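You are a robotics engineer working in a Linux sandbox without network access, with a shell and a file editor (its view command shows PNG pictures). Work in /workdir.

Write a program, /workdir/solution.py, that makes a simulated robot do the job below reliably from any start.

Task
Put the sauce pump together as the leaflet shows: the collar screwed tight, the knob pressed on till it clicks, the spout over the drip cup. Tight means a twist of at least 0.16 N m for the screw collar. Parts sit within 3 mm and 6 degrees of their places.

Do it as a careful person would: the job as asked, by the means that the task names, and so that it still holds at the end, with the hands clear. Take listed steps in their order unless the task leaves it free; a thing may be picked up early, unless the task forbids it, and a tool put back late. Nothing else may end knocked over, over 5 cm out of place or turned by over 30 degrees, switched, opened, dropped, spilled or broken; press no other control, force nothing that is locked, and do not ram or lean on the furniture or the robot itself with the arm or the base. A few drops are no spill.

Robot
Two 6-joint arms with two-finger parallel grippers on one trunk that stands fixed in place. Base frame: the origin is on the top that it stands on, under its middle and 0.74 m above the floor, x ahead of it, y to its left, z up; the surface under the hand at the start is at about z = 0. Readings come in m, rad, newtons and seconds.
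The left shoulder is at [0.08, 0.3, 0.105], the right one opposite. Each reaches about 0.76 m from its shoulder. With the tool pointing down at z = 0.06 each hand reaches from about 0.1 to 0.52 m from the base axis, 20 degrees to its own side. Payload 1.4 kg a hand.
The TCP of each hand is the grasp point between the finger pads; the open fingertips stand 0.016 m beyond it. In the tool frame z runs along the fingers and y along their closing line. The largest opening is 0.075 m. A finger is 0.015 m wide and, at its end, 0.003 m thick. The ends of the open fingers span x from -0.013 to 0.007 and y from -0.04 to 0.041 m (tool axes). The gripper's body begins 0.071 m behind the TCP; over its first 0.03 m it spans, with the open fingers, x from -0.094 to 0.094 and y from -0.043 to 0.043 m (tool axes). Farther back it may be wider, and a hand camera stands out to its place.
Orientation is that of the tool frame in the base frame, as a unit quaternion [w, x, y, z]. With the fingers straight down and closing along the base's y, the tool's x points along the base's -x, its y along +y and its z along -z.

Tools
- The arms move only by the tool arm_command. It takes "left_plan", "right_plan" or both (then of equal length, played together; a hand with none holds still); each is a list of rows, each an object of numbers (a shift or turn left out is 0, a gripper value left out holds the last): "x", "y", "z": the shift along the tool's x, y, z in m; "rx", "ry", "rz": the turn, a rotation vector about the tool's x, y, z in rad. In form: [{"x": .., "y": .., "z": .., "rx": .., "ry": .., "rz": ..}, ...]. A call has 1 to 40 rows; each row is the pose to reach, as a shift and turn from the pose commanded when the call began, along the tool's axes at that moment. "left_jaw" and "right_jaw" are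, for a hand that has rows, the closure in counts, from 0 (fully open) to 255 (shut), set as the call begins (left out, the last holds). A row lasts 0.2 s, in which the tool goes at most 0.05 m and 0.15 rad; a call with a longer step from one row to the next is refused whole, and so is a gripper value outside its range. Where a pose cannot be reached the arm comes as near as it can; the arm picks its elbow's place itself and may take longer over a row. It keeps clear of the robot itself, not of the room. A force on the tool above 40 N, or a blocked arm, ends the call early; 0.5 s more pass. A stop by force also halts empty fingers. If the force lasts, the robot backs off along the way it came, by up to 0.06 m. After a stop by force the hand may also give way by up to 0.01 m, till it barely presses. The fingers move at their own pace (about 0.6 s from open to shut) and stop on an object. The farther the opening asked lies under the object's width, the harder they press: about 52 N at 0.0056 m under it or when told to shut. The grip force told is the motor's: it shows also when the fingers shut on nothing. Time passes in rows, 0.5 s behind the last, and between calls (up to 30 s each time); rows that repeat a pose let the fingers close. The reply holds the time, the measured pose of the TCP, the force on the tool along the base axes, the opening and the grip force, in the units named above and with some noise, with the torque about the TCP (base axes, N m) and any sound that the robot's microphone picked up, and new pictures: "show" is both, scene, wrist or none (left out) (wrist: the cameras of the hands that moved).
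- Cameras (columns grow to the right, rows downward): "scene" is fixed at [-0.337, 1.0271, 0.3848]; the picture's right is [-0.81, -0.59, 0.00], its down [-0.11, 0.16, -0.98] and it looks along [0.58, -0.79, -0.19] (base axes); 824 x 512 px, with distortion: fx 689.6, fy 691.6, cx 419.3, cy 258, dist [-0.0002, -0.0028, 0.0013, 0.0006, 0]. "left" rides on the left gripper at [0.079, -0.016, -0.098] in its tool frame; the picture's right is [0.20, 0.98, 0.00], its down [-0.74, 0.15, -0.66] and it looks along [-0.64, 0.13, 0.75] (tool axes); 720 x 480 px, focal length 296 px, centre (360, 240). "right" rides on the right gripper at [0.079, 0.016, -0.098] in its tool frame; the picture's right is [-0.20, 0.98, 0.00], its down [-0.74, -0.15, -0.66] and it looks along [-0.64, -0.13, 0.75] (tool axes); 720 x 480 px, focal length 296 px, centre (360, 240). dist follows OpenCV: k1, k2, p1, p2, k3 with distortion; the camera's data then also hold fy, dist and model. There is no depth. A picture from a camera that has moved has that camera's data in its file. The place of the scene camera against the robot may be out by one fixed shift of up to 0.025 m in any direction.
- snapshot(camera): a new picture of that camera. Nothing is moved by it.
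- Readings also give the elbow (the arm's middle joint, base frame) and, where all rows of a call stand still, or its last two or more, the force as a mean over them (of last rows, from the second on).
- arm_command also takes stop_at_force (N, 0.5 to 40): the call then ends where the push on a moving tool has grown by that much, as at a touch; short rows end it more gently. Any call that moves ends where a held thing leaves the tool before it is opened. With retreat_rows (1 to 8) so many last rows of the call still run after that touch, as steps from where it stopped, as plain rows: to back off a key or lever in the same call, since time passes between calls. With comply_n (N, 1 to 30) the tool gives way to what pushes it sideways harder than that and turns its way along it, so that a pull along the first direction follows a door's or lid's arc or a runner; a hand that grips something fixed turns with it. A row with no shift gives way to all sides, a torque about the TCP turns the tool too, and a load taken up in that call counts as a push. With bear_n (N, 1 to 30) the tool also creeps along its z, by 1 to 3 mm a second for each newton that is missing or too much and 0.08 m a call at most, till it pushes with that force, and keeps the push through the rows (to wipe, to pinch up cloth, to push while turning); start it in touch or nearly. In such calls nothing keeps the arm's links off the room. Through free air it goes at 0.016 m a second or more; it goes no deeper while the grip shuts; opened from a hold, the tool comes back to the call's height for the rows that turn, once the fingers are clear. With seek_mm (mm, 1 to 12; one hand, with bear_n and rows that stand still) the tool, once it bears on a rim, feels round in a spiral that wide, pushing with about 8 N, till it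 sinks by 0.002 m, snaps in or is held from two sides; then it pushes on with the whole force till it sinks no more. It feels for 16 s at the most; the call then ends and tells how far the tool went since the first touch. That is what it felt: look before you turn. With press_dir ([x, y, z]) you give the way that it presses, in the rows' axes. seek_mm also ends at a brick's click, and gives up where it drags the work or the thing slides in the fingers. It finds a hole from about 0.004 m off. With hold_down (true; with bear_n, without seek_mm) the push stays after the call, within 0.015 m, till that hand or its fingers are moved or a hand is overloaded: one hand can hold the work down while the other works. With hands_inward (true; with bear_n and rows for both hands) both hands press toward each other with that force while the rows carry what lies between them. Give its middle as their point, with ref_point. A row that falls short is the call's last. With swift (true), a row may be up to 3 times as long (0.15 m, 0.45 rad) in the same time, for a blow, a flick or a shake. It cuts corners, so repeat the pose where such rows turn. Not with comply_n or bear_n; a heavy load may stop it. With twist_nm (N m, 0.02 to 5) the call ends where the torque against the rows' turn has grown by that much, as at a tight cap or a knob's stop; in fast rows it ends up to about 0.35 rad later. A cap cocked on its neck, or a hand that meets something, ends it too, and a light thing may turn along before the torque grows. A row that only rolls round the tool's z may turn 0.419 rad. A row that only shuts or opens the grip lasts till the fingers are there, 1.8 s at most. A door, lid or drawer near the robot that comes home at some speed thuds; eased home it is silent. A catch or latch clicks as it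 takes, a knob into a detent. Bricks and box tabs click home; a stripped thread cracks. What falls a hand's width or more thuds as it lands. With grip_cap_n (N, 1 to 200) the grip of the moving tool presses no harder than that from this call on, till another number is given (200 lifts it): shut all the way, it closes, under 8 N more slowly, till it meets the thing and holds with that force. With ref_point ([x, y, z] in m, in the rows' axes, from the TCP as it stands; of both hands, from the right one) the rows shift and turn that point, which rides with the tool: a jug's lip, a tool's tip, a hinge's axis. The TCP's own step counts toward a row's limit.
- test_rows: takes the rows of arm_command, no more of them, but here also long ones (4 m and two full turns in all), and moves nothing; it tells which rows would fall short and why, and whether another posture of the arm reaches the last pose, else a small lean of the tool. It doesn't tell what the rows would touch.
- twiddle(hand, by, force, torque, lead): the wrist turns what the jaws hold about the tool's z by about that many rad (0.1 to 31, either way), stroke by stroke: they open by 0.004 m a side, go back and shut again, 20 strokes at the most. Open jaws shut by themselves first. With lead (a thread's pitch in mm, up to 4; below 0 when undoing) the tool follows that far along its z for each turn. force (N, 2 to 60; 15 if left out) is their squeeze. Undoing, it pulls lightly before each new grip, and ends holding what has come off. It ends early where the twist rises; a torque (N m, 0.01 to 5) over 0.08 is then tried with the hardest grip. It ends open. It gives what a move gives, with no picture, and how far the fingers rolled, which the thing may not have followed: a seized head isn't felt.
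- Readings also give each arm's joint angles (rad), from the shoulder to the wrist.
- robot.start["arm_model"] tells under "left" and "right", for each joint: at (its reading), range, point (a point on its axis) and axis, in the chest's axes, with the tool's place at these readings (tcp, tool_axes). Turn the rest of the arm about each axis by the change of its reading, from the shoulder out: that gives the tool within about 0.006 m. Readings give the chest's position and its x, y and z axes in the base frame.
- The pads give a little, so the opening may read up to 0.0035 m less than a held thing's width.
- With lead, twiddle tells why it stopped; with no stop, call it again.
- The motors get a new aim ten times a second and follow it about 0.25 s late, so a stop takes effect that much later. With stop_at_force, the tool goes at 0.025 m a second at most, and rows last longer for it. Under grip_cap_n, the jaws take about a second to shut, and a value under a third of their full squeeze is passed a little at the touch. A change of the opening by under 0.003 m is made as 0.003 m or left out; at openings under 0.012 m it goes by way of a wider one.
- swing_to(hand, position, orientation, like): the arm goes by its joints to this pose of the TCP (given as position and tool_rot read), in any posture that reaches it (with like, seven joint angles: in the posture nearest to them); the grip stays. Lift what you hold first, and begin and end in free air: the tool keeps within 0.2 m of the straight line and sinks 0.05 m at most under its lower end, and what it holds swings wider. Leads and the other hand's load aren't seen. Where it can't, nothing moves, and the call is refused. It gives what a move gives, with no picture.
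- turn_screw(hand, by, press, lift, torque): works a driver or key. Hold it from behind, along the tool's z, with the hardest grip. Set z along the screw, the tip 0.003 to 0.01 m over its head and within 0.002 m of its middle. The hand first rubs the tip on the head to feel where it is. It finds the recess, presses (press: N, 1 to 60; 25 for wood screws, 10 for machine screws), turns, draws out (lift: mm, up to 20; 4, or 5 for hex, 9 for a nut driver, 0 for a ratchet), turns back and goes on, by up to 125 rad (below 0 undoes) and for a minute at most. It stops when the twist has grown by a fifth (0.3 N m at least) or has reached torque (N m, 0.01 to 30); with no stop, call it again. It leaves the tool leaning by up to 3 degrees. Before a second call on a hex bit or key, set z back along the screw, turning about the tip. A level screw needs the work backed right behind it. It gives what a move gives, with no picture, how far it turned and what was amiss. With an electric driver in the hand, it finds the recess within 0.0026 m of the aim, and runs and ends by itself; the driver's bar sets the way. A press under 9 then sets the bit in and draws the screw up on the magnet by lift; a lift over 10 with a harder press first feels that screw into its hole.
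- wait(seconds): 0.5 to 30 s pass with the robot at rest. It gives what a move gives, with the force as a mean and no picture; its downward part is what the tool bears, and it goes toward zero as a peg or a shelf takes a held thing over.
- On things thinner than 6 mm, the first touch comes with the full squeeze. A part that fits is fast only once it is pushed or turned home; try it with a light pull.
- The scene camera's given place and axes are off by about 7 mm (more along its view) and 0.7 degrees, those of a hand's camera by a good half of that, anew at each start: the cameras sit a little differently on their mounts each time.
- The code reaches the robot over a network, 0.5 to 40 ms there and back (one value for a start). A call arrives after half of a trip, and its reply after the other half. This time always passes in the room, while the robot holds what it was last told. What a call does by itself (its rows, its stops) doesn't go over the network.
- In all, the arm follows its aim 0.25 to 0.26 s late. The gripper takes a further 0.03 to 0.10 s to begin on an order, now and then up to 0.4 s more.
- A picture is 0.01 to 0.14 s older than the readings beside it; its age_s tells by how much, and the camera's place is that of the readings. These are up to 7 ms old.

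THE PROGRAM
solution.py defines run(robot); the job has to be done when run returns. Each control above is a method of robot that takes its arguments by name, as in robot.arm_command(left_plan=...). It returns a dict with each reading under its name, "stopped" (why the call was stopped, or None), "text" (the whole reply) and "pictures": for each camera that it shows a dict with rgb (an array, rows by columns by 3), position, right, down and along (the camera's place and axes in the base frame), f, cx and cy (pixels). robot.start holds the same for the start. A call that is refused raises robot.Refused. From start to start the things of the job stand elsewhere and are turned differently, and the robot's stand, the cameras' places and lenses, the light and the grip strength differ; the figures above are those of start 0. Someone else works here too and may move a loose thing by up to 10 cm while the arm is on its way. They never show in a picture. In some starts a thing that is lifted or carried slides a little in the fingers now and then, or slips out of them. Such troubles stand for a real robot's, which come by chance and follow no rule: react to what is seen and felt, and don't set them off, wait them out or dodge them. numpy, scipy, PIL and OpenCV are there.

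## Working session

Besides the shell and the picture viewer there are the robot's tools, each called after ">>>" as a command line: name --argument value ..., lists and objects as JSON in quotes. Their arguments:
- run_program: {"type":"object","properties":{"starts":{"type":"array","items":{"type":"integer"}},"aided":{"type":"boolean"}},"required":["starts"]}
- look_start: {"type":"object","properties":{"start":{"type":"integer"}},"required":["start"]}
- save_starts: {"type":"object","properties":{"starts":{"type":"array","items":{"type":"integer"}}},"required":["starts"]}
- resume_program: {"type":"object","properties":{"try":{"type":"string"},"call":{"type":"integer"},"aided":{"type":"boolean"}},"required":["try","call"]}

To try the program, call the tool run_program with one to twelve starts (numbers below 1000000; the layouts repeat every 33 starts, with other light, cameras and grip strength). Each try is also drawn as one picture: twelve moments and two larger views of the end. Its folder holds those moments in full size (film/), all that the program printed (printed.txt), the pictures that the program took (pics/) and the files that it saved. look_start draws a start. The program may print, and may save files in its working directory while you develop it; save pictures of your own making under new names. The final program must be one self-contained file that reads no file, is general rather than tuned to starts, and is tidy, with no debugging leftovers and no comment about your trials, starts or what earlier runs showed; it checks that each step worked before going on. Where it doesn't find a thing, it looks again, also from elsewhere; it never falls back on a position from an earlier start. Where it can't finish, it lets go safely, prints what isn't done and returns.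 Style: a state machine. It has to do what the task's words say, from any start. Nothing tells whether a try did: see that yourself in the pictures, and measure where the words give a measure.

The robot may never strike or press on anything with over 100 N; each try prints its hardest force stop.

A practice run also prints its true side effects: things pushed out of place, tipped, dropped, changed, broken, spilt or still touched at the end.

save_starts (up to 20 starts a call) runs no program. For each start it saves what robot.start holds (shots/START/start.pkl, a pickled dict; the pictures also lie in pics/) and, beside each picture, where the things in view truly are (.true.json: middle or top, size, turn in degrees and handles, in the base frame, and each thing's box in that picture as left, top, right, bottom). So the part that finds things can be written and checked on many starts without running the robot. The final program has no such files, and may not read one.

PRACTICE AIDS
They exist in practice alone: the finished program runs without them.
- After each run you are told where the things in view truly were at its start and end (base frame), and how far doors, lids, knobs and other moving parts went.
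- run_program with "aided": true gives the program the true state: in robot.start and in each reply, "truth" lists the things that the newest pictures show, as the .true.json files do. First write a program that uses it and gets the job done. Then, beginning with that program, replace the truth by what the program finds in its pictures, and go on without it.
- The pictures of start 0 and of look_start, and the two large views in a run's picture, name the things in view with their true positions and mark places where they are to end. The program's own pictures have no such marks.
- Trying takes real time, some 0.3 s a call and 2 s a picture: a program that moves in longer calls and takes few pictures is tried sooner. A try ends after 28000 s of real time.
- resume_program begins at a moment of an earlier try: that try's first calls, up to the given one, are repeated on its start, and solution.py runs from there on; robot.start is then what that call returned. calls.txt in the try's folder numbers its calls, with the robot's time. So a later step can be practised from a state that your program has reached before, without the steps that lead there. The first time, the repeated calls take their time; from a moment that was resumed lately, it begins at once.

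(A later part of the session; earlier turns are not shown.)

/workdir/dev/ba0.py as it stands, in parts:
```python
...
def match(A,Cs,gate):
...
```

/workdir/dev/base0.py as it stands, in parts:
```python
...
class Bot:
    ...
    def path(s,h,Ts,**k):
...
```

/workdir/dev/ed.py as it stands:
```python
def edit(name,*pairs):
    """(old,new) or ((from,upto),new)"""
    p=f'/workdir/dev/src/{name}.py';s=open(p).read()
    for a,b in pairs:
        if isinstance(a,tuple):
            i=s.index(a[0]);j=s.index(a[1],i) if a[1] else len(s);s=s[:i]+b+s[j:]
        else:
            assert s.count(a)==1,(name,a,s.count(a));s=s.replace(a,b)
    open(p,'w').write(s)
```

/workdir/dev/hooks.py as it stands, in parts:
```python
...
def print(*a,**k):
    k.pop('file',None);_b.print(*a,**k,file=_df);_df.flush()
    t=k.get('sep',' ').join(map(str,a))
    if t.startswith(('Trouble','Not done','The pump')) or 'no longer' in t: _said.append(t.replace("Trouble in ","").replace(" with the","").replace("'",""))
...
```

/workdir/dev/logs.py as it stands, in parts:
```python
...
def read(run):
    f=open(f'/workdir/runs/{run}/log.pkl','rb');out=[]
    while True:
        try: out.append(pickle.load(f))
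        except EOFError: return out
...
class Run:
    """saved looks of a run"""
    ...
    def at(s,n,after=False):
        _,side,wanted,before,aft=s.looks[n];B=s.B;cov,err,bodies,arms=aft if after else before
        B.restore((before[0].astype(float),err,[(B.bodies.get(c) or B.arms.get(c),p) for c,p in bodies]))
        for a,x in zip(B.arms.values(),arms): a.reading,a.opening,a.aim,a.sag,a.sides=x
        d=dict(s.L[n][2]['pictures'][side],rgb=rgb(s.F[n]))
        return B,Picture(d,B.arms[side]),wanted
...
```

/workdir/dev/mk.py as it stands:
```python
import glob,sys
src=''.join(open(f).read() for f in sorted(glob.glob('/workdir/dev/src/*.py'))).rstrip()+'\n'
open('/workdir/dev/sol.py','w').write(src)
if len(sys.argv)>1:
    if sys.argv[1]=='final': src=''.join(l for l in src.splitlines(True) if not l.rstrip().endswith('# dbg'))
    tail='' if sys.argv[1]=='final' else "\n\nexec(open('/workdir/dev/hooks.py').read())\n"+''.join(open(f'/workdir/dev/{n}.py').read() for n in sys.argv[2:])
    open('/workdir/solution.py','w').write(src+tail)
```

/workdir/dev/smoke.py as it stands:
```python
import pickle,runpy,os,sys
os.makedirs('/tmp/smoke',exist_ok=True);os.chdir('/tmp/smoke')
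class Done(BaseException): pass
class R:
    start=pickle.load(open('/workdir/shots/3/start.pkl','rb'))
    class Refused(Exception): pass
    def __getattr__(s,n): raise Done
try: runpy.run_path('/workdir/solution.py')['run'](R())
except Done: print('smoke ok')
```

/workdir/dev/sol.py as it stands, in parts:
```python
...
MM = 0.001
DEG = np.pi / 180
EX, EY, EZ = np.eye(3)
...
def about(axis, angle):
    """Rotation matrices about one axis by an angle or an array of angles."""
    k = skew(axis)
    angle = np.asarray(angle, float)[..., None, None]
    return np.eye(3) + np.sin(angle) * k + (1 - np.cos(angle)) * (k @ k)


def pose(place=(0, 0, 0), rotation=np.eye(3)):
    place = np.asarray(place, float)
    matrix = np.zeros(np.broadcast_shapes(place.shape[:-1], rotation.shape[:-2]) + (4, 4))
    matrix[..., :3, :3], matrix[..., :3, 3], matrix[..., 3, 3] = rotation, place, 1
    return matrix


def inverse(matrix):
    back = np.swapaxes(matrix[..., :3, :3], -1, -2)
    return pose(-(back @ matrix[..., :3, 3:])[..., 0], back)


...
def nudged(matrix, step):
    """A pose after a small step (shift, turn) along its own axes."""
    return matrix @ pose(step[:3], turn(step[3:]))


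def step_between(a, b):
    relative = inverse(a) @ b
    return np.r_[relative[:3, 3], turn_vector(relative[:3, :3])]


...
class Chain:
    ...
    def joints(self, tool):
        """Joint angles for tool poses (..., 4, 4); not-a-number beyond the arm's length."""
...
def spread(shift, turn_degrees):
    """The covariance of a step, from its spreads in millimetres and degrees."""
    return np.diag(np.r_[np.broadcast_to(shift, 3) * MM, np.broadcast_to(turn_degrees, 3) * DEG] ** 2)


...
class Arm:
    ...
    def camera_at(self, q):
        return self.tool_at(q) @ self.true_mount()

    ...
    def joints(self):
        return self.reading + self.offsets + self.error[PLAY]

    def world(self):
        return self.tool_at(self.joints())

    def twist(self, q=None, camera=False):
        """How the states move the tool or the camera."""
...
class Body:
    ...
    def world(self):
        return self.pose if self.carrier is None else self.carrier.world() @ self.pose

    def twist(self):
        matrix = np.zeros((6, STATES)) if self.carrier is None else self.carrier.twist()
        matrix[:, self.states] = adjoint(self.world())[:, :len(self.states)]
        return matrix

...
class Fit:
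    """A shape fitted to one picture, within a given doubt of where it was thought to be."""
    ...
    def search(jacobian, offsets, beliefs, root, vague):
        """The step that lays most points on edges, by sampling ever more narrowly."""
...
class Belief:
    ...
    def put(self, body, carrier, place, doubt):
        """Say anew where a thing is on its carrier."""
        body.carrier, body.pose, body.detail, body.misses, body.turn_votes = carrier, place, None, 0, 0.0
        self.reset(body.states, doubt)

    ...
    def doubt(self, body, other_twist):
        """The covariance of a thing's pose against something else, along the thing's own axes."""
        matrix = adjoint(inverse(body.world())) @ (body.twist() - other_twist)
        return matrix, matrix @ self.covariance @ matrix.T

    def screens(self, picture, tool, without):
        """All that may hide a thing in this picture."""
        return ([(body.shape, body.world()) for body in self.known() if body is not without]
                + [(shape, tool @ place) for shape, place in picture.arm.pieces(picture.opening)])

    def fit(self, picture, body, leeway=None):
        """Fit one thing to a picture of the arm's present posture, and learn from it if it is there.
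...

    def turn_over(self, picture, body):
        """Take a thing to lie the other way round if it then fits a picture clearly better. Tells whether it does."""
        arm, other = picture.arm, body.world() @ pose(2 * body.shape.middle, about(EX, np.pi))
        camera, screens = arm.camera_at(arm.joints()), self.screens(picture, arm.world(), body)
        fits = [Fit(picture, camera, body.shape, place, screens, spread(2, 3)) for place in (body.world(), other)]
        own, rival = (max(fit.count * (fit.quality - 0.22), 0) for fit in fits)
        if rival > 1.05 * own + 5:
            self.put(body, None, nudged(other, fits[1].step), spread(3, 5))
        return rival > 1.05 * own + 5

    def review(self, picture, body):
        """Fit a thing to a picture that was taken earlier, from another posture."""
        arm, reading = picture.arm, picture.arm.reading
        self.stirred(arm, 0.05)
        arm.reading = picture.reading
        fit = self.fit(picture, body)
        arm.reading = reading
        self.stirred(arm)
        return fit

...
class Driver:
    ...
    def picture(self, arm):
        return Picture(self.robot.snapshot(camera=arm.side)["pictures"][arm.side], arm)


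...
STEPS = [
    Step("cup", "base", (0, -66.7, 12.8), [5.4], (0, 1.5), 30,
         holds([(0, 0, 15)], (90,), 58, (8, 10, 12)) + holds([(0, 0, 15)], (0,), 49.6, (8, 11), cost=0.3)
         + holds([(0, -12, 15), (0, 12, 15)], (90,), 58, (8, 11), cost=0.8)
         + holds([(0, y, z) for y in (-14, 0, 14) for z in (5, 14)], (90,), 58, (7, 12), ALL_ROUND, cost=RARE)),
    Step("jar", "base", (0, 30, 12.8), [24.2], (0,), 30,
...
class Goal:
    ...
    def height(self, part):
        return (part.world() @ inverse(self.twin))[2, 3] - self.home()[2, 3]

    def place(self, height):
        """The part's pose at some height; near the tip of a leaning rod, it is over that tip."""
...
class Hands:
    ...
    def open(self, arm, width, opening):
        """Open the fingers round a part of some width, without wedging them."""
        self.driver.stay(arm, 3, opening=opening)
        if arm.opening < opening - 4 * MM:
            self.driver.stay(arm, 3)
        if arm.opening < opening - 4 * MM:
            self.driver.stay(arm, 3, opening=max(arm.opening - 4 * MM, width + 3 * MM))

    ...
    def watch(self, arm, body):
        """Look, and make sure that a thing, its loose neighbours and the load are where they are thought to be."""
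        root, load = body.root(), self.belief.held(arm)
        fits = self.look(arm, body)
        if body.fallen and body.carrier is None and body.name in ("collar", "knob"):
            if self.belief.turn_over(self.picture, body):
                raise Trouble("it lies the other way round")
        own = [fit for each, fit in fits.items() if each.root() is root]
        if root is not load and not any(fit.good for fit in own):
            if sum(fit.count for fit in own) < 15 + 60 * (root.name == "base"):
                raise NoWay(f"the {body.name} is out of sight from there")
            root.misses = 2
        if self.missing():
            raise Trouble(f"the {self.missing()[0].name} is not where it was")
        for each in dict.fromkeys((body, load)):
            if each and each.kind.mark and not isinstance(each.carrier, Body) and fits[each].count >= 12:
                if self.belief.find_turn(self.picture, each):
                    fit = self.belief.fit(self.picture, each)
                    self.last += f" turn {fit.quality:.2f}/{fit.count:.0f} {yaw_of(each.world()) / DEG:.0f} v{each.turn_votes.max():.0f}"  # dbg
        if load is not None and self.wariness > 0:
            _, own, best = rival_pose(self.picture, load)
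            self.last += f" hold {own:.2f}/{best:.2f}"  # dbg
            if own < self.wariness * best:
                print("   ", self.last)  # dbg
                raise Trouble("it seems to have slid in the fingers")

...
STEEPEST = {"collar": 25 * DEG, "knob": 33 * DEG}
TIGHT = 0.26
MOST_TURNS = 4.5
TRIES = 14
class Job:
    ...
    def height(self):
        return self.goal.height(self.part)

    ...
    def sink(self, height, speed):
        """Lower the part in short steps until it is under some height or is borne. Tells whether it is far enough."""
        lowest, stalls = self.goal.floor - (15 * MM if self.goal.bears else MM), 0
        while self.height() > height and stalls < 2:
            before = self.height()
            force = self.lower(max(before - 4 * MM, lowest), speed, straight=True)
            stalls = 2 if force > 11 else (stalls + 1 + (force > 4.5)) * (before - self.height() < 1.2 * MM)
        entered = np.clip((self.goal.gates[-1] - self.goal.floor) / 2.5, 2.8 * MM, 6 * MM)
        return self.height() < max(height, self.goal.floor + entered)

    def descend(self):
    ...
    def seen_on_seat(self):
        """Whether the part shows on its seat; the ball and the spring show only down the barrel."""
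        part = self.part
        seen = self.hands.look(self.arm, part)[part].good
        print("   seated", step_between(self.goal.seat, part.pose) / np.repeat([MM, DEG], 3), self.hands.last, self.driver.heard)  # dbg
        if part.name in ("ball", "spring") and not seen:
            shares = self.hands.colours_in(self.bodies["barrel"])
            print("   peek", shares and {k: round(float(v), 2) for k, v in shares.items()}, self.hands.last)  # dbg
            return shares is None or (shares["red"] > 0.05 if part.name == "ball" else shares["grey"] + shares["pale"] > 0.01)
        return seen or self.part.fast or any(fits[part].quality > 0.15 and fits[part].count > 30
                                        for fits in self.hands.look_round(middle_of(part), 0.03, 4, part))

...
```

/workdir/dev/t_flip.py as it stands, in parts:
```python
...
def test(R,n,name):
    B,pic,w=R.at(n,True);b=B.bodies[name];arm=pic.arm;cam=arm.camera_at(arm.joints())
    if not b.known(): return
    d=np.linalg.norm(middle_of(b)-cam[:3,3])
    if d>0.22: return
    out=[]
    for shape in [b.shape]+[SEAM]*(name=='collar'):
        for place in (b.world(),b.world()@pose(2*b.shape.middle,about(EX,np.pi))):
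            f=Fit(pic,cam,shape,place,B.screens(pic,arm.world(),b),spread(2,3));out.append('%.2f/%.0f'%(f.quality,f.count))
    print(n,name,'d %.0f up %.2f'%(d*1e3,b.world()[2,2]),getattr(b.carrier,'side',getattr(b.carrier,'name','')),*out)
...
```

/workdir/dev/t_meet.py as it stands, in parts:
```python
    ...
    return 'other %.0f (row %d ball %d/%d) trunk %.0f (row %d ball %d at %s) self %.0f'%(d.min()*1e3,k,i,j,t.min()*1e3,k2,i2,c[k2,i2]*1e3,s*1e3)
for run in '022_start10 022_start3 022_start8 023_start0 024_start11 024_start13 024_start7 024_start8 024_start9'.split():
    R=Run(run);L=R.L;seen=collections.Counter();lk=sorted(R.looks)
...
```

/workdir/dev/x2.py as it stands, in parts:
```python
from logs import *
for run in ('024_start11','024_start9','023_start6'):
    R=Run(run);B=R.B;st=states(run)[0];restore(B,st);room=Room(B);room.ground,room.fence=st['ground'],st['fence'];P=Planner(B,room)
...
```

View /tmp/v/a.jpg

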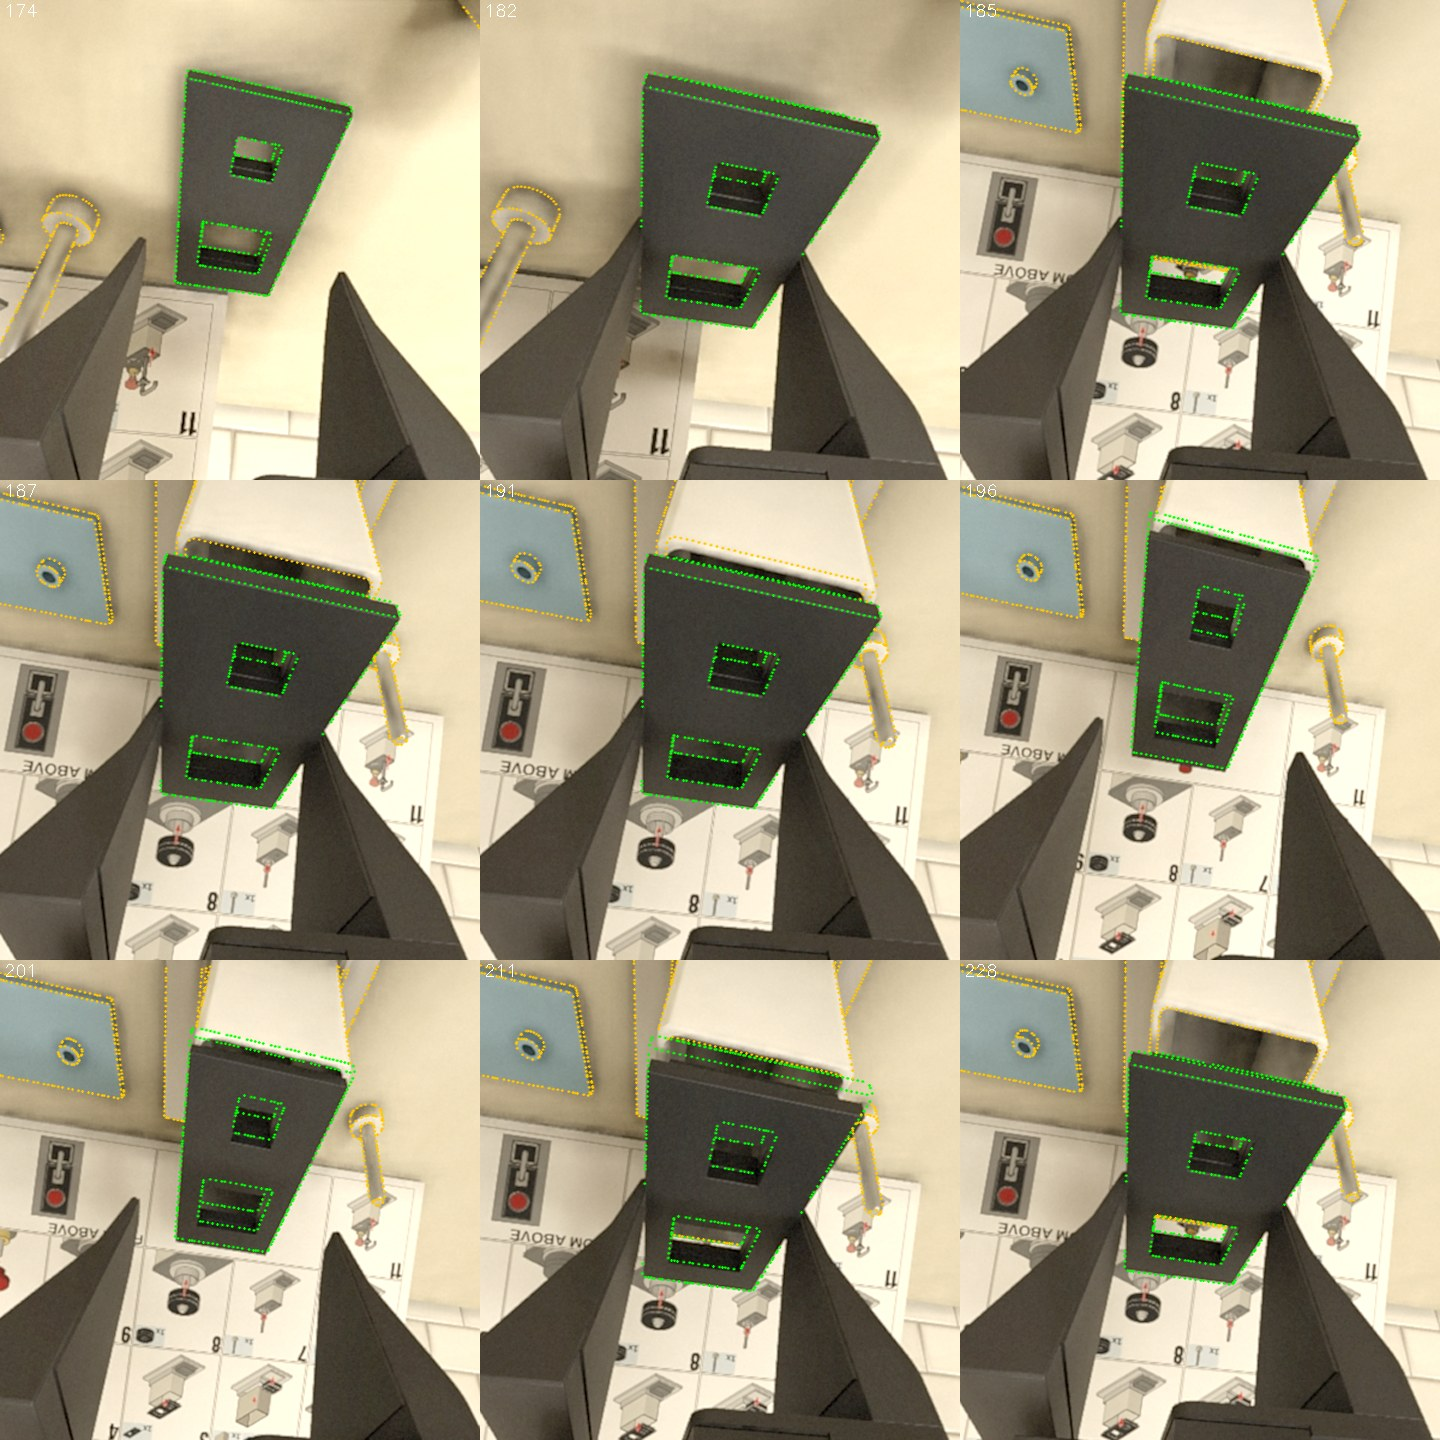

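```bash
cd /workdir/dev; export OMP_NUM_THREADS=1; cat > t_ends.py <<'E'
import re,glob,sys,collections,numpy as np
res=collections.defaultdict(list)
for d in sorted(glob.glob('/workdir/runs/02[3-9]_start*')):
    part=None;last=None;relay=False;L=open(d+'/dbg.txt').read().split('\n')
    for i,l in enumerate(L):
        m=re.match(r'  (\w+) (left|right) cost .* relay (\w+)',l)
        if m: part=m[1];relay=m[3]=='True'
        m=re.match(r'   to ([-\d.]+): ([-\d.]+) \[(.*?)\] \[(.*?)\] ([-\d.]+) N',l)
        if m: last=(float(m[2]),np.linalg.norm(np.array(m[3].split(),float)),np.linalg.norm(np.array(m[4].split(),float)[:2]),float(m[5]))
        if re.search(r'#\d+ (release|screw|press)$',l) and last:
            nxt=next((x for x in L[i:] if x.startswith(('The ','Trouble')) or ' cost ' in x),'')
            if not relay: res[part].append((d[-10:].replace('_start',':'),last,nxt.startswith('The') or 'cost' in nxt))
            last=None
for p,v in res.items():
    print(p,len(v),'height',np.percentile([x[1][0] for x in v],[0,50,90,100]).round(1),'lateral',np.percentile([x[1][1] for x in v],[50,90,100]).round(1),'tilt',np.percentile([x[1][2] for x in v],[50,90,100]).round(1))
    print('    ',[(a,np.round(b,1).tolist(),c) for a,b,c in v if b[1]>2.8 or not c])
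E
python t_ends.py; cat > x.py <<'E'
from logs import *
R=Run('025_start54')
for n in (196,247,250):
    B,pic,w=R.at(n);b=B.bodies['lid'];arm=pic.arm;cam=arm.camera_at(arm.joints());_,doubt=B.doubt(b,arm.twist(camera=True))
    for lee in (spread(.1,.1),spread([2,2,4],3),spread([3,6,4],3),spread([5,5,4],3),spread([6,6,4],4)):
        f=Fit(pic,cam,b.shape,b.world(),B.screens(pic,arm.world(),b),doubt+lee);print(n,'%.2f/%.0f'%(f.quality,f.count),f.step/np.repeat([MM,DEG],3))
E
python x.py
```

```text
cup 21 height [0.4 1.7 2.6 2.9] lateral [1.1 1.6 2.1] tilt [0.3 0.7 0.8]
     []
jar 20 height [-0.5  0.4  2.7  4.7] lateral [1.  2.4 4.1] tilt [0.5 1.1 2.3]
     [('024:7', [1.4, 4.1, 2.3, 9.5], True)]
lid 22 height [0.8 5.2 6.4 7.1] lateral [1.2 3.7 6. ] tilt [0.5 1.5 2.5]
     [('023:3', [6.4, 3.9, 2.5, 6.0], False), ('25:54', [7.1, 5.0, 1.5, 3.8], False), ('25:54', [6.2, 6.0, 2.4, 7.0], True)]
barrel 23 height [-1.9  6.6  7.7  7.8] lateral [2.2 3.4 6.2] tilt [0.3 0.7 1.3]
     [('23:25', [7.8, 3.5, 0.2, -1.0], True), ('24:14', [6.8, 3.3, 0.2, 0.2], True), ('024:8', [6.6, 3.5, 0.7, 1.4], True), ('25:54', [0.3, 6.2, 1.3, 12.9], True), ('25:54', [-0.2, 3.3, 0.2, 10.8], True)]
ball 19 height [101.5 102.9 103.3 103.8] lateral [0.4 0.7 1.2] tilt [0.3 0.4 0.7]
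     []
spring 19 height [-1.8 68.1 73.6 74.7] lateral [1.6 2.5 4.5] tilt [0.4 0.9 1.2]
     [('25:55', [63.6, 4.5, 1.2, 0.2], True)]
plunger 17 height [1.1 3.4 8.6 8.8] lateral [1.3 2.5 2.9] tilt [0.4 1.3 2. ]
     [('23:25', [3.4, 2.9, 2.0, -0.4], True)]
collar 20 height [ 8.6  9.2 10.6 12.5] lateral [1.4 4.7 6.3] tilt [0.9 1.6 3.3]
     [('24:10', [9.4, 4.9, 3.3, 3.1], True), ('24:13', [9.4, 6.3, 0.7, 1.2], True), ('024:7', [12.5, 4.7, 0.8, -0.0], False), ('024:7', [10.0, 1.4, 0.6, 8.0], False), ('024:7', [10.6, 2.9, 1.7, 10.3], False), ('024:7', [11.0, 0.2, 1.2, 6.7], False)]
ring 17 height [-4.9 -0.2  0.6  1.7] lateral [1.5 2.6 4.6] tilt [0.8 2.  2.8]
     [('23:25', [-0.4, 2.9, 0.5, 4.8], True), ('024:7', [-4.9, 4.6, 0.8, 5.9], True)]
knob 15 height [0.2 1.5 2.4 3.9] lateral [1.7 3.9 5.5] tilt [1.1 1.7 1.9]
     [('23:25', [0.9, 3.1, 1.6, 3.0], True), ('023:3', [1.4, 4.5, 1.1, 4.5], True), ('25:48', [3.9, 3.0, 0.4, -5.8], True), ('25:49', [2.6, 5.5, 1.7, 5.5], True)]
spout 12 height [-2.6 -0.8  2.4  2.7] lateral [4.7 5.2 5.7] tilt [1.3 2.  2.2]
     [('023:0', [-0.4, 5.7, 2.1, 3.6], True), ('023:3', [-0.4, 5.2, 2.2, 3.5], True), ('023:5', [-1.7, 4.7, 1.2, 5.8], True), ('24:14', [0.3, 4.7, 1.4, -3.4], True), ('024:9', [-1.6, 3.2, 1.1, 12.0], True), ('25:48', [2.4, 5.1, 1.3, 7.4], True), ('25:49', [2.7, 3.4, 1.0, 2.8], True), ('25:50', [2.1, 4.5, 1.1, 9.1], True), ('25:51', [-1.3, 2.9, 0.3, 8.9], True), ('25:53', [-2.6, 5.2, 1.8, 12.4], True), ('25:55', [-1.2, 4.9, 1.5, 8.4], True)]
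196 0.22/426 [ 0.34  0.34  0.68  0.06  0.35 -0.42]
196 0.35/399 [-0.06  1.45  4.82  5.08  0.68  0.06]
196 0.45/405 [-0.03  6.3   5.28  4.51  0.3   0.18]
196 0.36/402 [ 0.22  2.01  5.91  6.84 -0.13 -0.2 ]
196 0.45/405 [-0.03  6.3   5.27  4.51  0.3   0.18]
247 0.31/404 [ 0.59 -1.01  0.47 -1.47 -0.3  -0.32]
247 0.32/404 [ 0.66 -1.33  0.79 -1.71 -0.6  -0.34]
247 0.32/404 [ 0.67 -1.34  0.8  -1.72 -0.61 -0.34]
247 0.32/404 [ 0.67 -1.34  0.79 -1.71 -0.61 -0.34]
247 0.39/409 [ 0.49  4.46  5.78  5.8  -0.46 -0.18]
250 0.20/25 [-0.49  0.59  0.27  0.09  0.05  0.07]
250 0.15/26 [ 0.59 -0.33 -0.95 -3.74  0.38  0.28]
250 0.54/6 [ 0.67 -3.13 -2.82 -1.34 -0.31 -0.31]
250 0.54/6 [ 1.32 -2.15 -2.98 -1.39 -0.38 -0.24]
250 0.54/6 [ 1.25 -2.29 -2.46 -1.83 -0.59 -0.34]
```

```bash
cd /workdir/dev; export OMP_NUM_THREADS=1; cat > t_seat.py <<'E'
from logs import *
import re
def check(R,n,name,verbose=False):
    B,pic,w=R.at(n);b=B.bodies[name];arm=pic.arm;cam=arm.camera_at(arm.joints());_,doubt=B.doubt(b,arm.twist(camera=True));sc=B.screens(pic,arm.world(),b)
    own=Fit(pic,cam,b.shape,b.world(),sc,doubt+spread(.2,.2));out=[]
    for d in [(0,0,4),(6,0,5),(-6,0,5),(0,6,5),(0,-6,5)]:
        p=b.world()@pose(np.array(d)*MM);f=Fit(pic,cam,b.shape,p,sc,doubt+spread([3,3,3],3));out.append((f.quality*(f.count>20),f.count,step_between(b.world(),nudged(p,f.step))/np.repeat([MM,DEG],3)))
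    q,c,s=max(out,key=lambda x:x[0]);return own.quality,own.count,q,c,s
for d in sorted(glob.glob(sys.argv[1])):
    R=Run(os.path.basename(d));L=open(d+'/dbg.txt').read().split('\n');part=None
    for i,l in enumerate(L):
        m=re.match(r'  (\w+) (left|right) cost',l)
        if m: part=m[1]
        m=re.search(r'#(\d+) check$',l)
        if m and L[i+1].startswith('   seated') and part not in('ball','spring'):
            n=min(x for x in R.looks if x>int(m[1]));a=check(R,n,part)
            if a[2]>1.12*a[0]+.02: print(d[-11:],n,part,'%.2f/%.0f -> %.2f/%.0f'%a[:4],a[4],L[i+2][:40],flush=True)
E
(python t_seat.py '/workdir/runs/025*' > /tmp/o1 2>&1 &); python t_seat.py '/workdir/runs/023*'; sleep 10; cat /tmp/o1
```

```text
/023_start0 133 cup 0.44/141 -> 0.58/138 [-1.14  3.49  4.5  -1.2  -0.07 -0.01] The cup is in place.
/023_start0 267 barrel 0.32/241 -> 0.40/207 [-1.07 -0.89  0.12  0.08  0.23  0.07] The barrel is in place.
/023_start0 606 collar 0.20/137 -> 0.32/140 [ 8.27  2.69  5.57  4.2  -5.53 -0.42] The collar is in place.
023_start25 257 barrel 0.27/238 -> 0.32/202 [-0.99  1.01  0.18 -0.07 -0.34  0.06] The barrel is in place.
/023_start3 167 lid 0.26/421 -> 0.48/429 [ 0.75  2.65  5.21  4.34 -0.43 -0.08] Trouble in 'check' with the lid: it does
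/023_start3 235 barrel 0.37/261 -> 0.44/235 [ 0.8   0.83  0.28  0.34 -0.11 -0.05] The barrel is in place.
/023_start3 568 collar 0.29/133 -> 0.36/94 [-0.57  0.06  0.6  -0.62  1.24 -0.  ] The collar is in place.
/023_start5 532 barrel 0.26/229 -> 0.34/188 [ 1.09  0.51 -0.44  0.32 -0.14 -0.08] The barrel is in place.
/023_start5 940 collar 0.15/134 -> 0.26/143 [-3.67 -8.53  5.83  6.6   1.45 -0.19] The collar is in place.
/023_start5 1178 spout 0.27/191 -> 0.36/159 [-0.05  3.27 -0.15  0.54  0.97 -1.02] The spout is in place.
/023_start6 312 barrel 0.32/230 -> 0.38/204 [ 2.11 -0.78  0.25 -0.14  0.22 -0.1 ] The barrel is in place.
025_start48 115 cup 0.42/173 -> 0.54/172 [ 1.13 -2.47  4.11  0.8   0.78 -0.01] The cup is in place.
025_start48 203 barrel 0.33/268 -> 0.39/232 [-3.31 -0.23  0.59  0.39  0.36  0.21] The barrel is in place.
025_start48 524 collar 0.27/132 -> 0.34/142 [-9.25 -4.49  5.93  2.94 -2.61  0.21] The collar is in place.
025_start49 794 knob 0.51/95 -> 0.62/81 [-1.69 -1.37 -1.03 -1.9   1.78  0.1 ] 1250 #794 resume
025_start49 961 spout 0.48/135 -> 0.57/142 [-0.88  7.77  0.25  1.37 -0.21 -0.17] The spout is in place.
025_start50 232 barrel 0.32/252 -> 0.40/204 [-0.56 -0.58  0.16  0.46  0.07 -0.38] The barrel is in place.
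025_start51 110 cup 0.37/174 -> 0.53/177 [-2.01 -5.9   4.32 -3.06 -0.36 -0.41] The cup is in place.
025_start51 531 collar 0.23/129 -> 0.43/85 [-1.04 -0.32  0.64 -1.26  1.02  0.47] The collar is in place.
025_start53 238 barrel 0.35/222 -> 0.47/183 [-0.76 -1.5   0.13  0.32  0.48  0.07] The barrel is in place.
025_start54 196 lid 0.22/426 -> 0.45/407 [-0.03  6.27  5.24  4.52  0.31  0.17] Trouble in 'check' with the lid: it does
025_start54 247 lid 0.31/404 -> 0.51/408 [ 0.31  6.95  5.27  4.59  0.03 -0.01] The lid is in place.
025_start55 242 barrel 0.32/244 -> 0.41/200 [-0.69  6.07  0.76  2.82 -0.52  0.05] The barrel is in place.
```

```bash
cd /workdir/dev; export OMP_NUM_THREADS=1; cat > x.py <<'E'
from ed import edit
edit('e_belief',(('    def turn_over(self','    def review(self'),'''    def prefer(self, picture, body, changes):
        """Change a thing's pose by one of some changes if it then fits a picture clearly better. Tells whether it does."""
        arm, places = picture.arm, body.world() @ np.array([np.eye(4), *changes])
        camera, screens = arm.camera_at(arm.joints()), self.screens(picture, arm.world(), body)
        fits = [Fit(picture, camera, body.shape, place, screens, spread(2.5, 3)) for place in places]
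        merits = [max(fit.count * (fit.quality - 0.22), 0) for fit in fits]
        best = np.argmax(merits)
        change = inverse(body.world()) @ nudged(places[best], fits[best].step)
        better = merits[best] > 1.05 * merits[0] + 5 and np.linalg.norm(change[:3, 3]) > 4 * MM
        if better:
            self.put(body, body.carrier, body.pose @ change, spread(3, 4))
        return better

'''))
edit('j_hands',('self.belief.turn_over(self.picture, body)','self.belief.prefer(self.picture, body, [pose(2 * body.shape.middle, about(EX, np.pi))])'))
edit('k_job',
('''        entered = np.clip((self.goal.gates[-1] - self.goal.floor) / 2.5, 2.8 * MM, 6 * MM)
        return self.height() < max(height, self.goal.floor + entered)
''','''        depth = self.goal.gates[-1] - self.goal.floor
        if 2 * MM < depth < 5 * MM and height < self.goal.gates[-1]:
            aside = np.linalg.norm((self.part.world() - self.goal.place(self.height()))[:2, 3])
            return self.height() < self.goal.gates[-1] - 1.6 * MM and aside < (4.5 if self.step.gates[0] > 0.02 else 3) * MM
        return self.height() < max(height, self.goal.floor + np.clip(depth / 2.5, 2.8 * MM, 6 * MM))
'''),
('''        print("   seated"''','''        if part.name == "lid":
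            self.belief.prefer(self.hands.picture, part, ON_THE_RIM)
        print("   seated"'''),
('''TIGHT = 0.26
''','''ON_THE_RIM = [pose(np.array([x, y, 5]) * MM) for x, y in ((0, 6), (0, -6), (4, 0), (-4, 0))]
TIGHT = 0.26
'''))
E
python x.py; python mk.py; cat > x.py <<'E'
from logs import *
import re
for d in sorted(glob.glob('/workdir/runs/02[345]_start*')):
    R=Run(os.path.basename(d));L=open(d+'/dbg.txt').read().split('\n');part=None
    for i,l in enumerate(L):
        m=re.match(r'  (\w+) (left|right) cost',l)
        if m: part=m[1]
        m=re.search(r'#(\d+) check$',l)
        if m and L[i+1].startswith('   seated') and part=='lid':
            n=min(x for x in R.looks if x>int(m[1]));B,pic,_=R.at(n,True);b=B.bodies['lid'];r=B.prefer(pic,b,ON_THE_RIM)
            print(d[-11:],r,step_between(STEPS[2].seat,b.pose)/np.repeat([MM,DEG],3) if r else '',end=' | ')
for run,n,name in (('024_start7',631,'collar'),('024_start8',777,'knob'),('024_start9',914,'knob'),('024_start9',948,'knob')):
    B,pic,_=Run(run).at(n,True);b=B.bodies[name];print(B.prefer(pic,b,[pose(2 * b.shape.middle, about(EX, np.pi))]))
E
python x.py
```

```text
/023_start0 False  | 023_start25 False  | /023_start3 False  | /023_start3 False  | /023_start4 False  | /023_start5 False  | /023_start6 False  | 024_start10 False  | 024_start12 False  | 024_start13 False  | 024_start14 False  | /024_start7 False  | /024_start8 False  | /024_start9 False  | 025_start48 False  | 025_start49 False  | 025_start50 False  | 025_start51 False  | 025_start53 False  | 025_start54 True [0.51 5.66 5.32 4.44 0.1  0.34] | 025_start54 True [0.43 6.98 4.96 4.77 0.05 0.4 ] | 025_start55 False  | True
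True
False
False
```

```bash
cd /workdir/dev; export OMP_NUM_THREADS=1; python mk.py dev devrun; python smoke.py; cp -r src src_026
```

```text
smoke ok
```

>>> run_program --starts '[56,57,59,60,61,62,63,64]'

```text
start 56: the program ran to its end; ended at 1232 s after 782 calls; force stops 0; side effects: none; picture: runs/026_start56/film.png
truly, at the start (base frame, m): pump base middle [0.217, -0.042, 0.019], turned 97.0 degrees; sauce jar middle [0.463, 0.293, 0.05], turned 137.0 degrees; drip cup middle [0.398, 0.018, 0.01], turned 43.0 degrees; pump lid middle [0.33, 0.196, 0.007], turned -19.0 degrees; pump barrel middle [0.26, 0.31, 0.052], turned 152.0 degrees; valve ball middle [0.212, 0.106, 0.008], turned -122.0 degrees; pump spring middle [0.374, -0.11, 0.031], turned 154.0 degrees; pump plunger middle [0.28, -0.203, 0.043], turned 37.0 degrees; portion ring middle [0.445, -0.241, 0.007], turned -75.0 degrees; pump spout middle [0.345, -0.336, 0.077], turned -89.0 degrees; screw collar middle [0.203, -0.186, 0.009], turned -80.0 degrees; pump knob middle [0.53, -0.281, 0.014], turned -106.0 degrees; drying holder middle [0.361, -0.26, 0.029], turned -89.0 degrees; leaflet middle [0.599, 0.0, 0.133], turned -93.0 degrees
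truly, at the end (base frame, m): pump base middle [0.217, -0.042, 0.019], turned 97.0 degrees; sauce jar middle [0.187, -0.046, 0.063], turned 97.0 degrees; drip cup middle [0.283, -0.034, 0.023], turned 97.0 degrees; pump lid middle [0.187, -0.046, 0.112], turned 96.0 degrees; pump barrel middle [0.165, -0.048, 0.085], turned 93.0 degrees; pump plunger middle [0.165, -0.048, 0.142], turned 71.0 degrees; portion ring middle [0.165, -0.048, 0.152], turned -13.0 degrees; pump spout middle [0.246, -0.039, 0.103], turned 97.0 degrees; screw collar middle [0.165, -0.048, 0.136], turned -15.0 degrees; pump knob middle [0.165, -0.048, 0.187], turned -116.0 degrees; drying holder middle [0.359, -0.261, 0.029], turned -90.0 degrees; leaflet middle [0.599, 0.0, 0.133], turned -93.0 degrees
insert cup: it seems to have slid in the fingers | carry lid: it seems to have slid in the fingers | lift lid: it seems to have slid in the fingers | approach barrel: it is turned otherwise than it seemed | carry barrel: it seems to have slid in the fingers | The pump is put together. (cpu 114 s, 324 MB, 782 calls)

start 57: the program ran to its end; ended at 1143 s after 729 calls; force stops 0; side effects: none; picture: runs/026_start57/film.png
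truly, at the start (base frame, m): pump base middle [0.287, 0.178, 0.019], turned -84.0 degrees; sauce jar middle [0.441, 0.56, 0.05], turned 49.0 degrees; drip cup middle [0.195, 0.443, 0.01], turned 43.0 degrees; pump lid middle [0.369, 0.351, 0.007], turned -89.0 degrees; pump barrel middle [0.331, 0.514, 0.052], turned -10.0 degrees; valve ball middle [0.404, -0.2, 0.008], turned -58.0 degrees; pump spring middle [0.284, 0.282, 0.031], turned -31.0 degrees; pump plunger middle [0.506, -0.081, 0.043], turned 1.0 degrees; portion ring middle [0.316, -0.003, 0.007], turned -1.0 degrees; pump spout middle [0.364, -0.145, 0.077], turned -93.0 degrees; screw collar middle [0.175, -0.13, 0.009], turned 169.0 degrees; leaflet middle [0.563, 0.203, 0.133], turned -95.0 degrees; drying holder middle [0.387, -0.071, 0.029], turned -93.0 degrees
truly, at the end (base frame, m): pump base middle [0.286, 0.178, 0.019], turned -84.0 degrees; sauce jar middle [0.317, 0.181, 0.063], turned 95.0 degrees; drip cup middle [0.222, 0.171, 0.023], turned -84.0 degrees; pump lid middle [0.318, 0.18, 0.112], turned -85.0 degrees; pump barrel middle [0.34, 0.182, 0.085], turned -87.0 degrees; pump plunger middle [0.34, 0.182, 0.143], turned -12.0 degrees; portion ring middle [0.34, 0.182, 0.152], turned 21.0 degrees; pump spout middle [0.257, 0.175, 0.103], turned -85.0 degrees; screw collar middle [0.34, 0.182, 0.136], turned -140.0 degrees; pump knob middle [0.34, 0.182, 0.187], turned -111.0 degrees; drying holder middle [0.386, -0.069, 0.029], turned -94.0 degrees; leaflet middle [0.563, 0.203, 0.133], turned -95.0 degrees
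The pump is put together. (cpu 112 s, 317 MB, 729 calls)

start 59: the program ran to its end; ended at 1060 s after 747 calls; force stops 0; side effects: none; picture: runs/026_start59/film.png
truly, at the start (base frame, m): pump base middle [0.257, -0.055, 0.019], turned -74.0 degrees; sauce jar middle [0.398, 0.304, 0.05], turned 141.0 degrees; drip cup middle [0.11, 0.078, 0.01], turned -177.0 degrees; pump lid middle [0.376, 0.138, 0.007], turned 19.0 degrees; valve ball middle [0.279, -0.33, 0.008], turned 71.0 degrees; pump spring middle [0.428, -0.342, 0.031], turned -35.0 degrees; pump plunger middle [0.104, -0.143, 0.043], turned -47.0 degrees; portion ring middle [0.376, -0.494, 0.007], turned 23.0 degrees; pump spout middle [0.326, -0.378, 0.077], turned -94.0 degrees; screw collar middle [0.206, -0.349, 0.009], turned 13.0 degrees; pump knob middle [0.135, -0.228, 0.014], turned 176.0 degrees; drying holder middle [0.35, -0.305, 0.029], turned -94.0 degrees; leaflet middle [0.591, -0.042, 0.133], turned -91.0 degrees
truly, at the end (base frame, m): pump base middle [0.257, -0.055, 0.019], turned -74.0 degrees; sauce jar middle [0.286, -0.046, 0.063], turned -74.0 degrees; drip cup middle [0.195, -0.074, 0.023], turned 106.0 degrees; pump plunger middle [0.104, -0.143, 0.043], turned -47.0 degrees; portion ring middle [0.376, -0.494, 0.007], turned 23.0 degrees; pump spout middle [0.326, -0.378, 0.077], turned -94.0 degrees; screw collar middle [0.206, -0.349, 0.009], turned 13.0 degrees; pump knob middle [0.135, -0.228, 0.014], turned 176.0 degrees; drying holder middle [0.35, -0.305, 0.029], turned -94.0 degrees
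approach lid: the lid is not where it was | carry spring: stopped in row 9 (right hand): the held thing left the tool; the commanded pose is now the measured one | approach spring: the spring is not where it was | resume spring: it is not found | Not done: spring, plunger, collar, ring, knob, spout (cpu 227 s, 328 MB, 747 calls)

start 60: the program ran to its end; ended at 1002 s after 810 calls; force stops 0; side effects: none; picture: runs/026_start60/film.png
truly, at the start (base frame, m): pump base middle [0.303, 0.192, 0.019], turned -85.0 degrees; sauce jar middle [0.418, 0.521, 0.05], turned -159.0 degrees; drip cup middle [0.187, 0.579, 0.01], turned -80.0 degrees; pump lid middle [0.346, 0.355, 0.007], turned 80.0 degrees; pump barrel middle [0.211, 0.416, 0.052], turned 0.0 degrees; valve ball middle [0.289, 0.286, 0.008], turned 39.0 degrees; pump spring middle [0.215, 0.046, 0.031], turned -87.0 degrees; pump plunger middle [0.16, 0.321, 0.043], turned -2.0 degrees; portion ring middle [0.473, -0.134, 0.007], turned -86.0 degrees; pump spout middle [0.321, -0.112, 0.077], turned -83.0 degrees; screw collar middle [0.369, -0.203, 0.009], turned -35.0 degrees; pump knob middle [0.088, 0.023, 0.014], turned -42.0 degrees; leaflet middle [0.547, 0.159, 0.133], turned -88.0 degrees; drying holder middle [0.33, -0.035, 0.029], turned -83.0 degrees
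truly, at the end (base frame, m): pump base middle [0.303, 0.192, 0.019], turned -85.0 degrees; sauce jar middle [0.334, 0.195, 0.063], turned 95.0 degrees; drip cup middle [0.238, 0.186, 0.023], turned -86.0 degrees; pump lid middle [0.333, 0.196, 0.112], turned -85.0 degrees; pump barrel middle [0.354, 0.199, 0.085], turned -85.0 degrees; pump spring middle [0.215, 0.046, 0.031], turned -87.0 degrees; pump plunger middle [0.16, 0.321, 0.043], turned -2.0 degrees; portion ring middle [0.473, -0.134, 0.007], turned -86.0 degrees; pump spout middle [0.321, -0.112, 0.077], turned -83.0 degrees; screw collar middle [0.369, -0.203, 0.009], turned -35.0 degrees; pump knob middle [0.088, 0.023, 0.014], turned -42.0 degrees; drying holder middle [0.33, -0.035, 0.029], turned -83.0 degrees
lift cup: stopped in row 6 (left hand): the held thing left the tool; the commanded pose is now the measured one | carry cup: it has slipped out of the fingers | grasp cup: the fingers did not shut on it | carry cup: stopped in row 5 (left hand): the held thing left the tool; the commanded pose is now the measured one | carry cup: it has slipped out of the fingers | choose cup: no hand can bring it in | check ball: it does not sit right | choose ball: no hand can bring it in | Not done: ball, spring, plunger, collar, ring, knob, spout (cpu 115 s, 323 MB, 810 calls)

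start 61: the program ran to its end; ended at 437 s after 368 calls; force stops 0; side effects: none; picture: runs/026_start61/film.png
truly, at the start (base frame, m): pump base middle [0.316, -0.188, 0.019], turned 88.0 degrees; sauce jar middle [0.326, 0.0, 0.05], turned 150.0 degrees; drip cup middle [0.195, 0.03, 0.01], turned 100.0 degrees; pump lid middle [0.068, -0.153, 0.007], turned 103.0 degrees; pump barrel middle [0.171, 0.133, 0.052], turned -52.0 degrees; valve ball middle [0.224, -0.428, 0.008], turned 57.0 degrees; pump spring middle [0.464, -0.334, 0.031], turned -170.0 degrees; pump plunger middle [0.196, -0.072, 0.043], turned 119.0 degrees; portion ring middle [0.298, -0.594, 0.007], turned -88.0 degrees; pump spout middle [0.367, -0.471, 0.077], turned -85.0 degrees; screw collar middle [0.187, -0.333, 0.009], turned -18.0 degrees; pump knob middle [0.249, -0.487, 0.014], turned 101.0 degrees; drying holder middle [0.378, -0.395, 0.029], turned -85.0 degrees; leaflet middle [0.603, -0.185, 0.133], turned -91.0 degrees
truly, at the end (base frame, m): pump base middle [0.316, -0.188, 0.019], turned 88.0 degrees; sauce jar middle [0.286, -0.187, 0.063], turned 87.0 degrees; pump lid middle [0.068, -0.153, 0.007], turned 103.0 degrees; pump barrel middle [0.171, 0.133, 0.052], turned -52.0 degrees; valve ball middle [0.224, -0.428, 0.008], turned 57.0 degrees; pump spring middle [0.464, -0.334, 0.031], turned -170.0 degrees; pump plunger middle [0.196, -0.072, 0.043], turned 119.0 degrees; portion ring middle [0.298, -0.594, 0.007], turned -88.0 degrees; pump spout middle [0.367, -0.471, 0.077], turned -85.0 degrees; screw collar middle [0.187, -0.333, 0.009], turned -18.0 degrees; pump knob middle [0.249, -0.487, 0.014], turned 101.0 degrees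; drying holder middle [0.378, -0.395, 0.029], turned -85.0 degrees; leaflet middle [0.603, -0.185, 0.133], turned -91.0 degrees
approach lid: out of reach | approach lid: the robot would not take it in this way | approach lid: out of reach | approach lid: the robot would not take it in this way | approach lid: out of reach | approach lid: the robot would not take it in this way | approach lid: out of reach | Not done: lid, barrel, ball, spring, plunger, collar, ring, knob, spout (cpu 76 s, 312 MB, 368 calls)

start 62: the program ran to its end; ended at 1194 s after 766 calls; force stops 0; side effects: none; picture: runs/026_start62/film.png
truly, at the start (base frame, m): pump base middle [0.307, 0.033, 0.019], turned -88.0 degrees; sauce jar middle [0.418, 0.432, 0.05], turned -93.0 degrees; drip cup middle [0.276, 0.2, 0.01], turned 158.0 degrees; pump lid middle [0.261, 0.434, 0.007], turned 66.0 degrees; pump barrel middle [0.054, 0.098, 0.052], turned 67.0 degrees; valve ball middle [0.113, -0.165, 0.008], turned -65.0 degrees; pump spring middle [0.461, -0.163, 0.031], turned 72.0 degrees; pump plunger middle [0.167, 0.119, 0.043], turned 58.0 degrees; portion ring middle [0.261, -0.277, 0.007], turned -167.0 degrees; pump spout middle [0.365, -0.219, 0.077], turned -91.0 degrees; screw collar middle [0.064, -0.138, 0.009], turned -16.0 degrees; pump knob middle [0.188, -0.157, 0.014], turned -79.0 degrees; drying holder middle [0.384, -0.144, 0.029], turned -91.0 degrees; leaflet middle [0.551, 0.148, 0.133], turned -93.0 degrees
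truly, at the end (base frame, m): pump base middle [0.307, 0.033, 0.019], turned -88.0 degrees; sauce jar middle [0.337, 0.035, 0.063], turned -88.0 degrees; drip cup middle [0.242, 0.03, 0.023], turned 92.0 degrees; pump lid middle [0.338, 0.035, 0.112], turned -89.0 degrees; pump barrel middle [0.36, 0.035, 0.085], turned 88.0 degrees; pump plunger middle [0.36, 0.035, 0.143], turned 51.0 degrees; portion ring middle [0.36, 0.035, 0.152], turned -166.0 degrees; pump spout middle [0.277, 0.034, 0.103], turned -89.0 degrees; screw collar middle [0.36, 0.035, 0.136], turned 42.0 degrees; pump knob middle [0.36, 0.035, 0.187], turned -50.0 degrees; drying holder middle [0.382, -0.145, 0.029], turned -92.0 degrees; leaflet middle [0.551, 0.148, 0.133], turned -93.0 degrees
approach lid: the lid is not where it was | The pump is put together. (cpu 111 s, 316 MB, 766 calls)

start 63: the program ran to its end; ended at 706 s after 573 calls; force stops 0; side effects: none; picture: runs/026_start63/film.png
truly, at the start (base frame, m): pump base middle [0.279, -0.196, 0.019], turned -92.0 degrees; sauce jar middle [0.432, -0.031, 0.05], turned -128.0 degrees; drip cup middle [0.275, -0.039, 0.01], turned -97.0 degrees; pump lid middle [0.277, 0.142, 0.007], turned 95.0 degrees; pump barrel middle [0.043, -0.105, 0.052], turned -103.0 degrees; pump spring middle [0.286, -0.617, 0.031], turned 60.0 degrees; pump plunger middle [0.239, -0.36, 0.043], turned -3.0 degrees; portion ring middle [0.158, -0.476, 0.007], turned -158.0 degrees; pump spout middle [0.292, -0.506, 0.077], turned -98.0 degrees; screw collar middle [0.441, -0.585, 0.009], turned -10.0 degrees; pump knob middle [0.133, -0.545, 0.014], turned 151.0 degrees; leaflet middle [0.598, -0.346, 0.133],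 turned -88.0 degrees; drying holder middle [0.321, -0.435, 0.029], turned -98.0 degrees
truly, at the end (base frame, m): pump base middle [0.279, -0.196, 0.019], turned -92.0 degrees; sauce jar middle [0.309, -0.196, 0.063], turned -92.0 degrees; drip cup middle [0.214, -0.194, 0.023], turned -92.0 degrees; pump lid middle [0.308, -0.195, 0.112], turned -92.0 degrees; pump barrel middle [0.33, -0.196, 0.085], turned 178.0 degrees; valve ball middle [0.143, -0.305, 0.008], turned -142.0 degrees; pump spring middle [0.286, -0.617, 0.031], turned 60.0 degrees; portion ring middle [0.158, -0.476, 0.007], turned -158.0 degrees; pump spout middle [0.292, -0.506, 0.077], turned -98.0 degrees; screw collar middle [0.441, -0.585, 0.009], turned -10.0 degrees; pump knob middle [0.133, -0.545, 0.014], turned 151.0 degrees; drying holder middle [0.321, -0.435, 0.029], turned -98.0 degrees
approach cup: the cup is not where it was | carry jar: the base is not where it was | choose ball: no hand can bring it in | resume ball: it is not found | Not done: ball, spring, plunger, collar, ring, knob, spout (cpu 85 s, 319 MB, 573 calls)

start 64: the program ran to its end; ended at 1212 s after 775 calls; force stops 0; side effects: none; picture: runs/026_start64/film.png
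truly, at the start (base frame, m): pump base middle [0.273, 0.225, 0.019], turned -85.0 degrees; sauce jar middle [0.466, 0.517, 0.05], turned 1.0 degrees; drip cup middle [0.254, 0.413, 0.01], turned -37.0 degrees; pump lid middle [0.124, 0.456, 0.007], turned -149.0 degrees; pump barrel middle [0.282, 0.537, 0.052], turned -1.0 degrees; pump spring middle [0.39, 0.025, 0.039], turned 72.0 degrees; pump plunger middle [0.397, 0.352, 0.043], turned 62.0 degrees; portion ring middle [0.296, -0.007, 0.007], turned 143.0 degrees; pump spout middle [0.407, -0.084, 0.077], turned -74.0 degrees; screw collar middle [0.417, -0.165, 0.009], turned -67.0 degrees; pump knob middle [0.276, 0.097, 0.014], turned 67.0 degrees; leaflet middle [0.596, 0.203, 0.133], turned -90.0 degrees; drying holder middle [0.404, -0.007, 0.029], turned -74.0 degrees
truly, at the end (base frame, m): pump base middle [0.273, 0.225, 0.019], turned -85.0 degrees; sauce jar middle [0.304, 0.227, 0.063], turned -85.0 degrees; drip cup middle [0.207, 0.22, 0.023], turned -85.0 degrees; pump lid middle [0.304, 0.226, 0.112], turned -85.0 degrees; pump barrel middle [0.326, 0.227, 0.085], turned -88.0 degrees; pump plunger middle [0.327, 0.227, 0.143], turned 53.0 degrees; portion ring middle [0.326, 0.227, 0.152], turned -180.0 degrees; pump spout middle [0.243, 0.221, 0.103], turned -87.0 degrees; screw collar middle [0.326, 0.227, 0.136], turned 117.0 degrees; pump knob middle [0.327, 0.227, 0.187], turned 72.0 degrees; drying holder middle [0.401, -0.004, 0.029], turned -75.0 degrees
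The pump is put together. (cpu 120 s, 336 MB, 775 calls)
```

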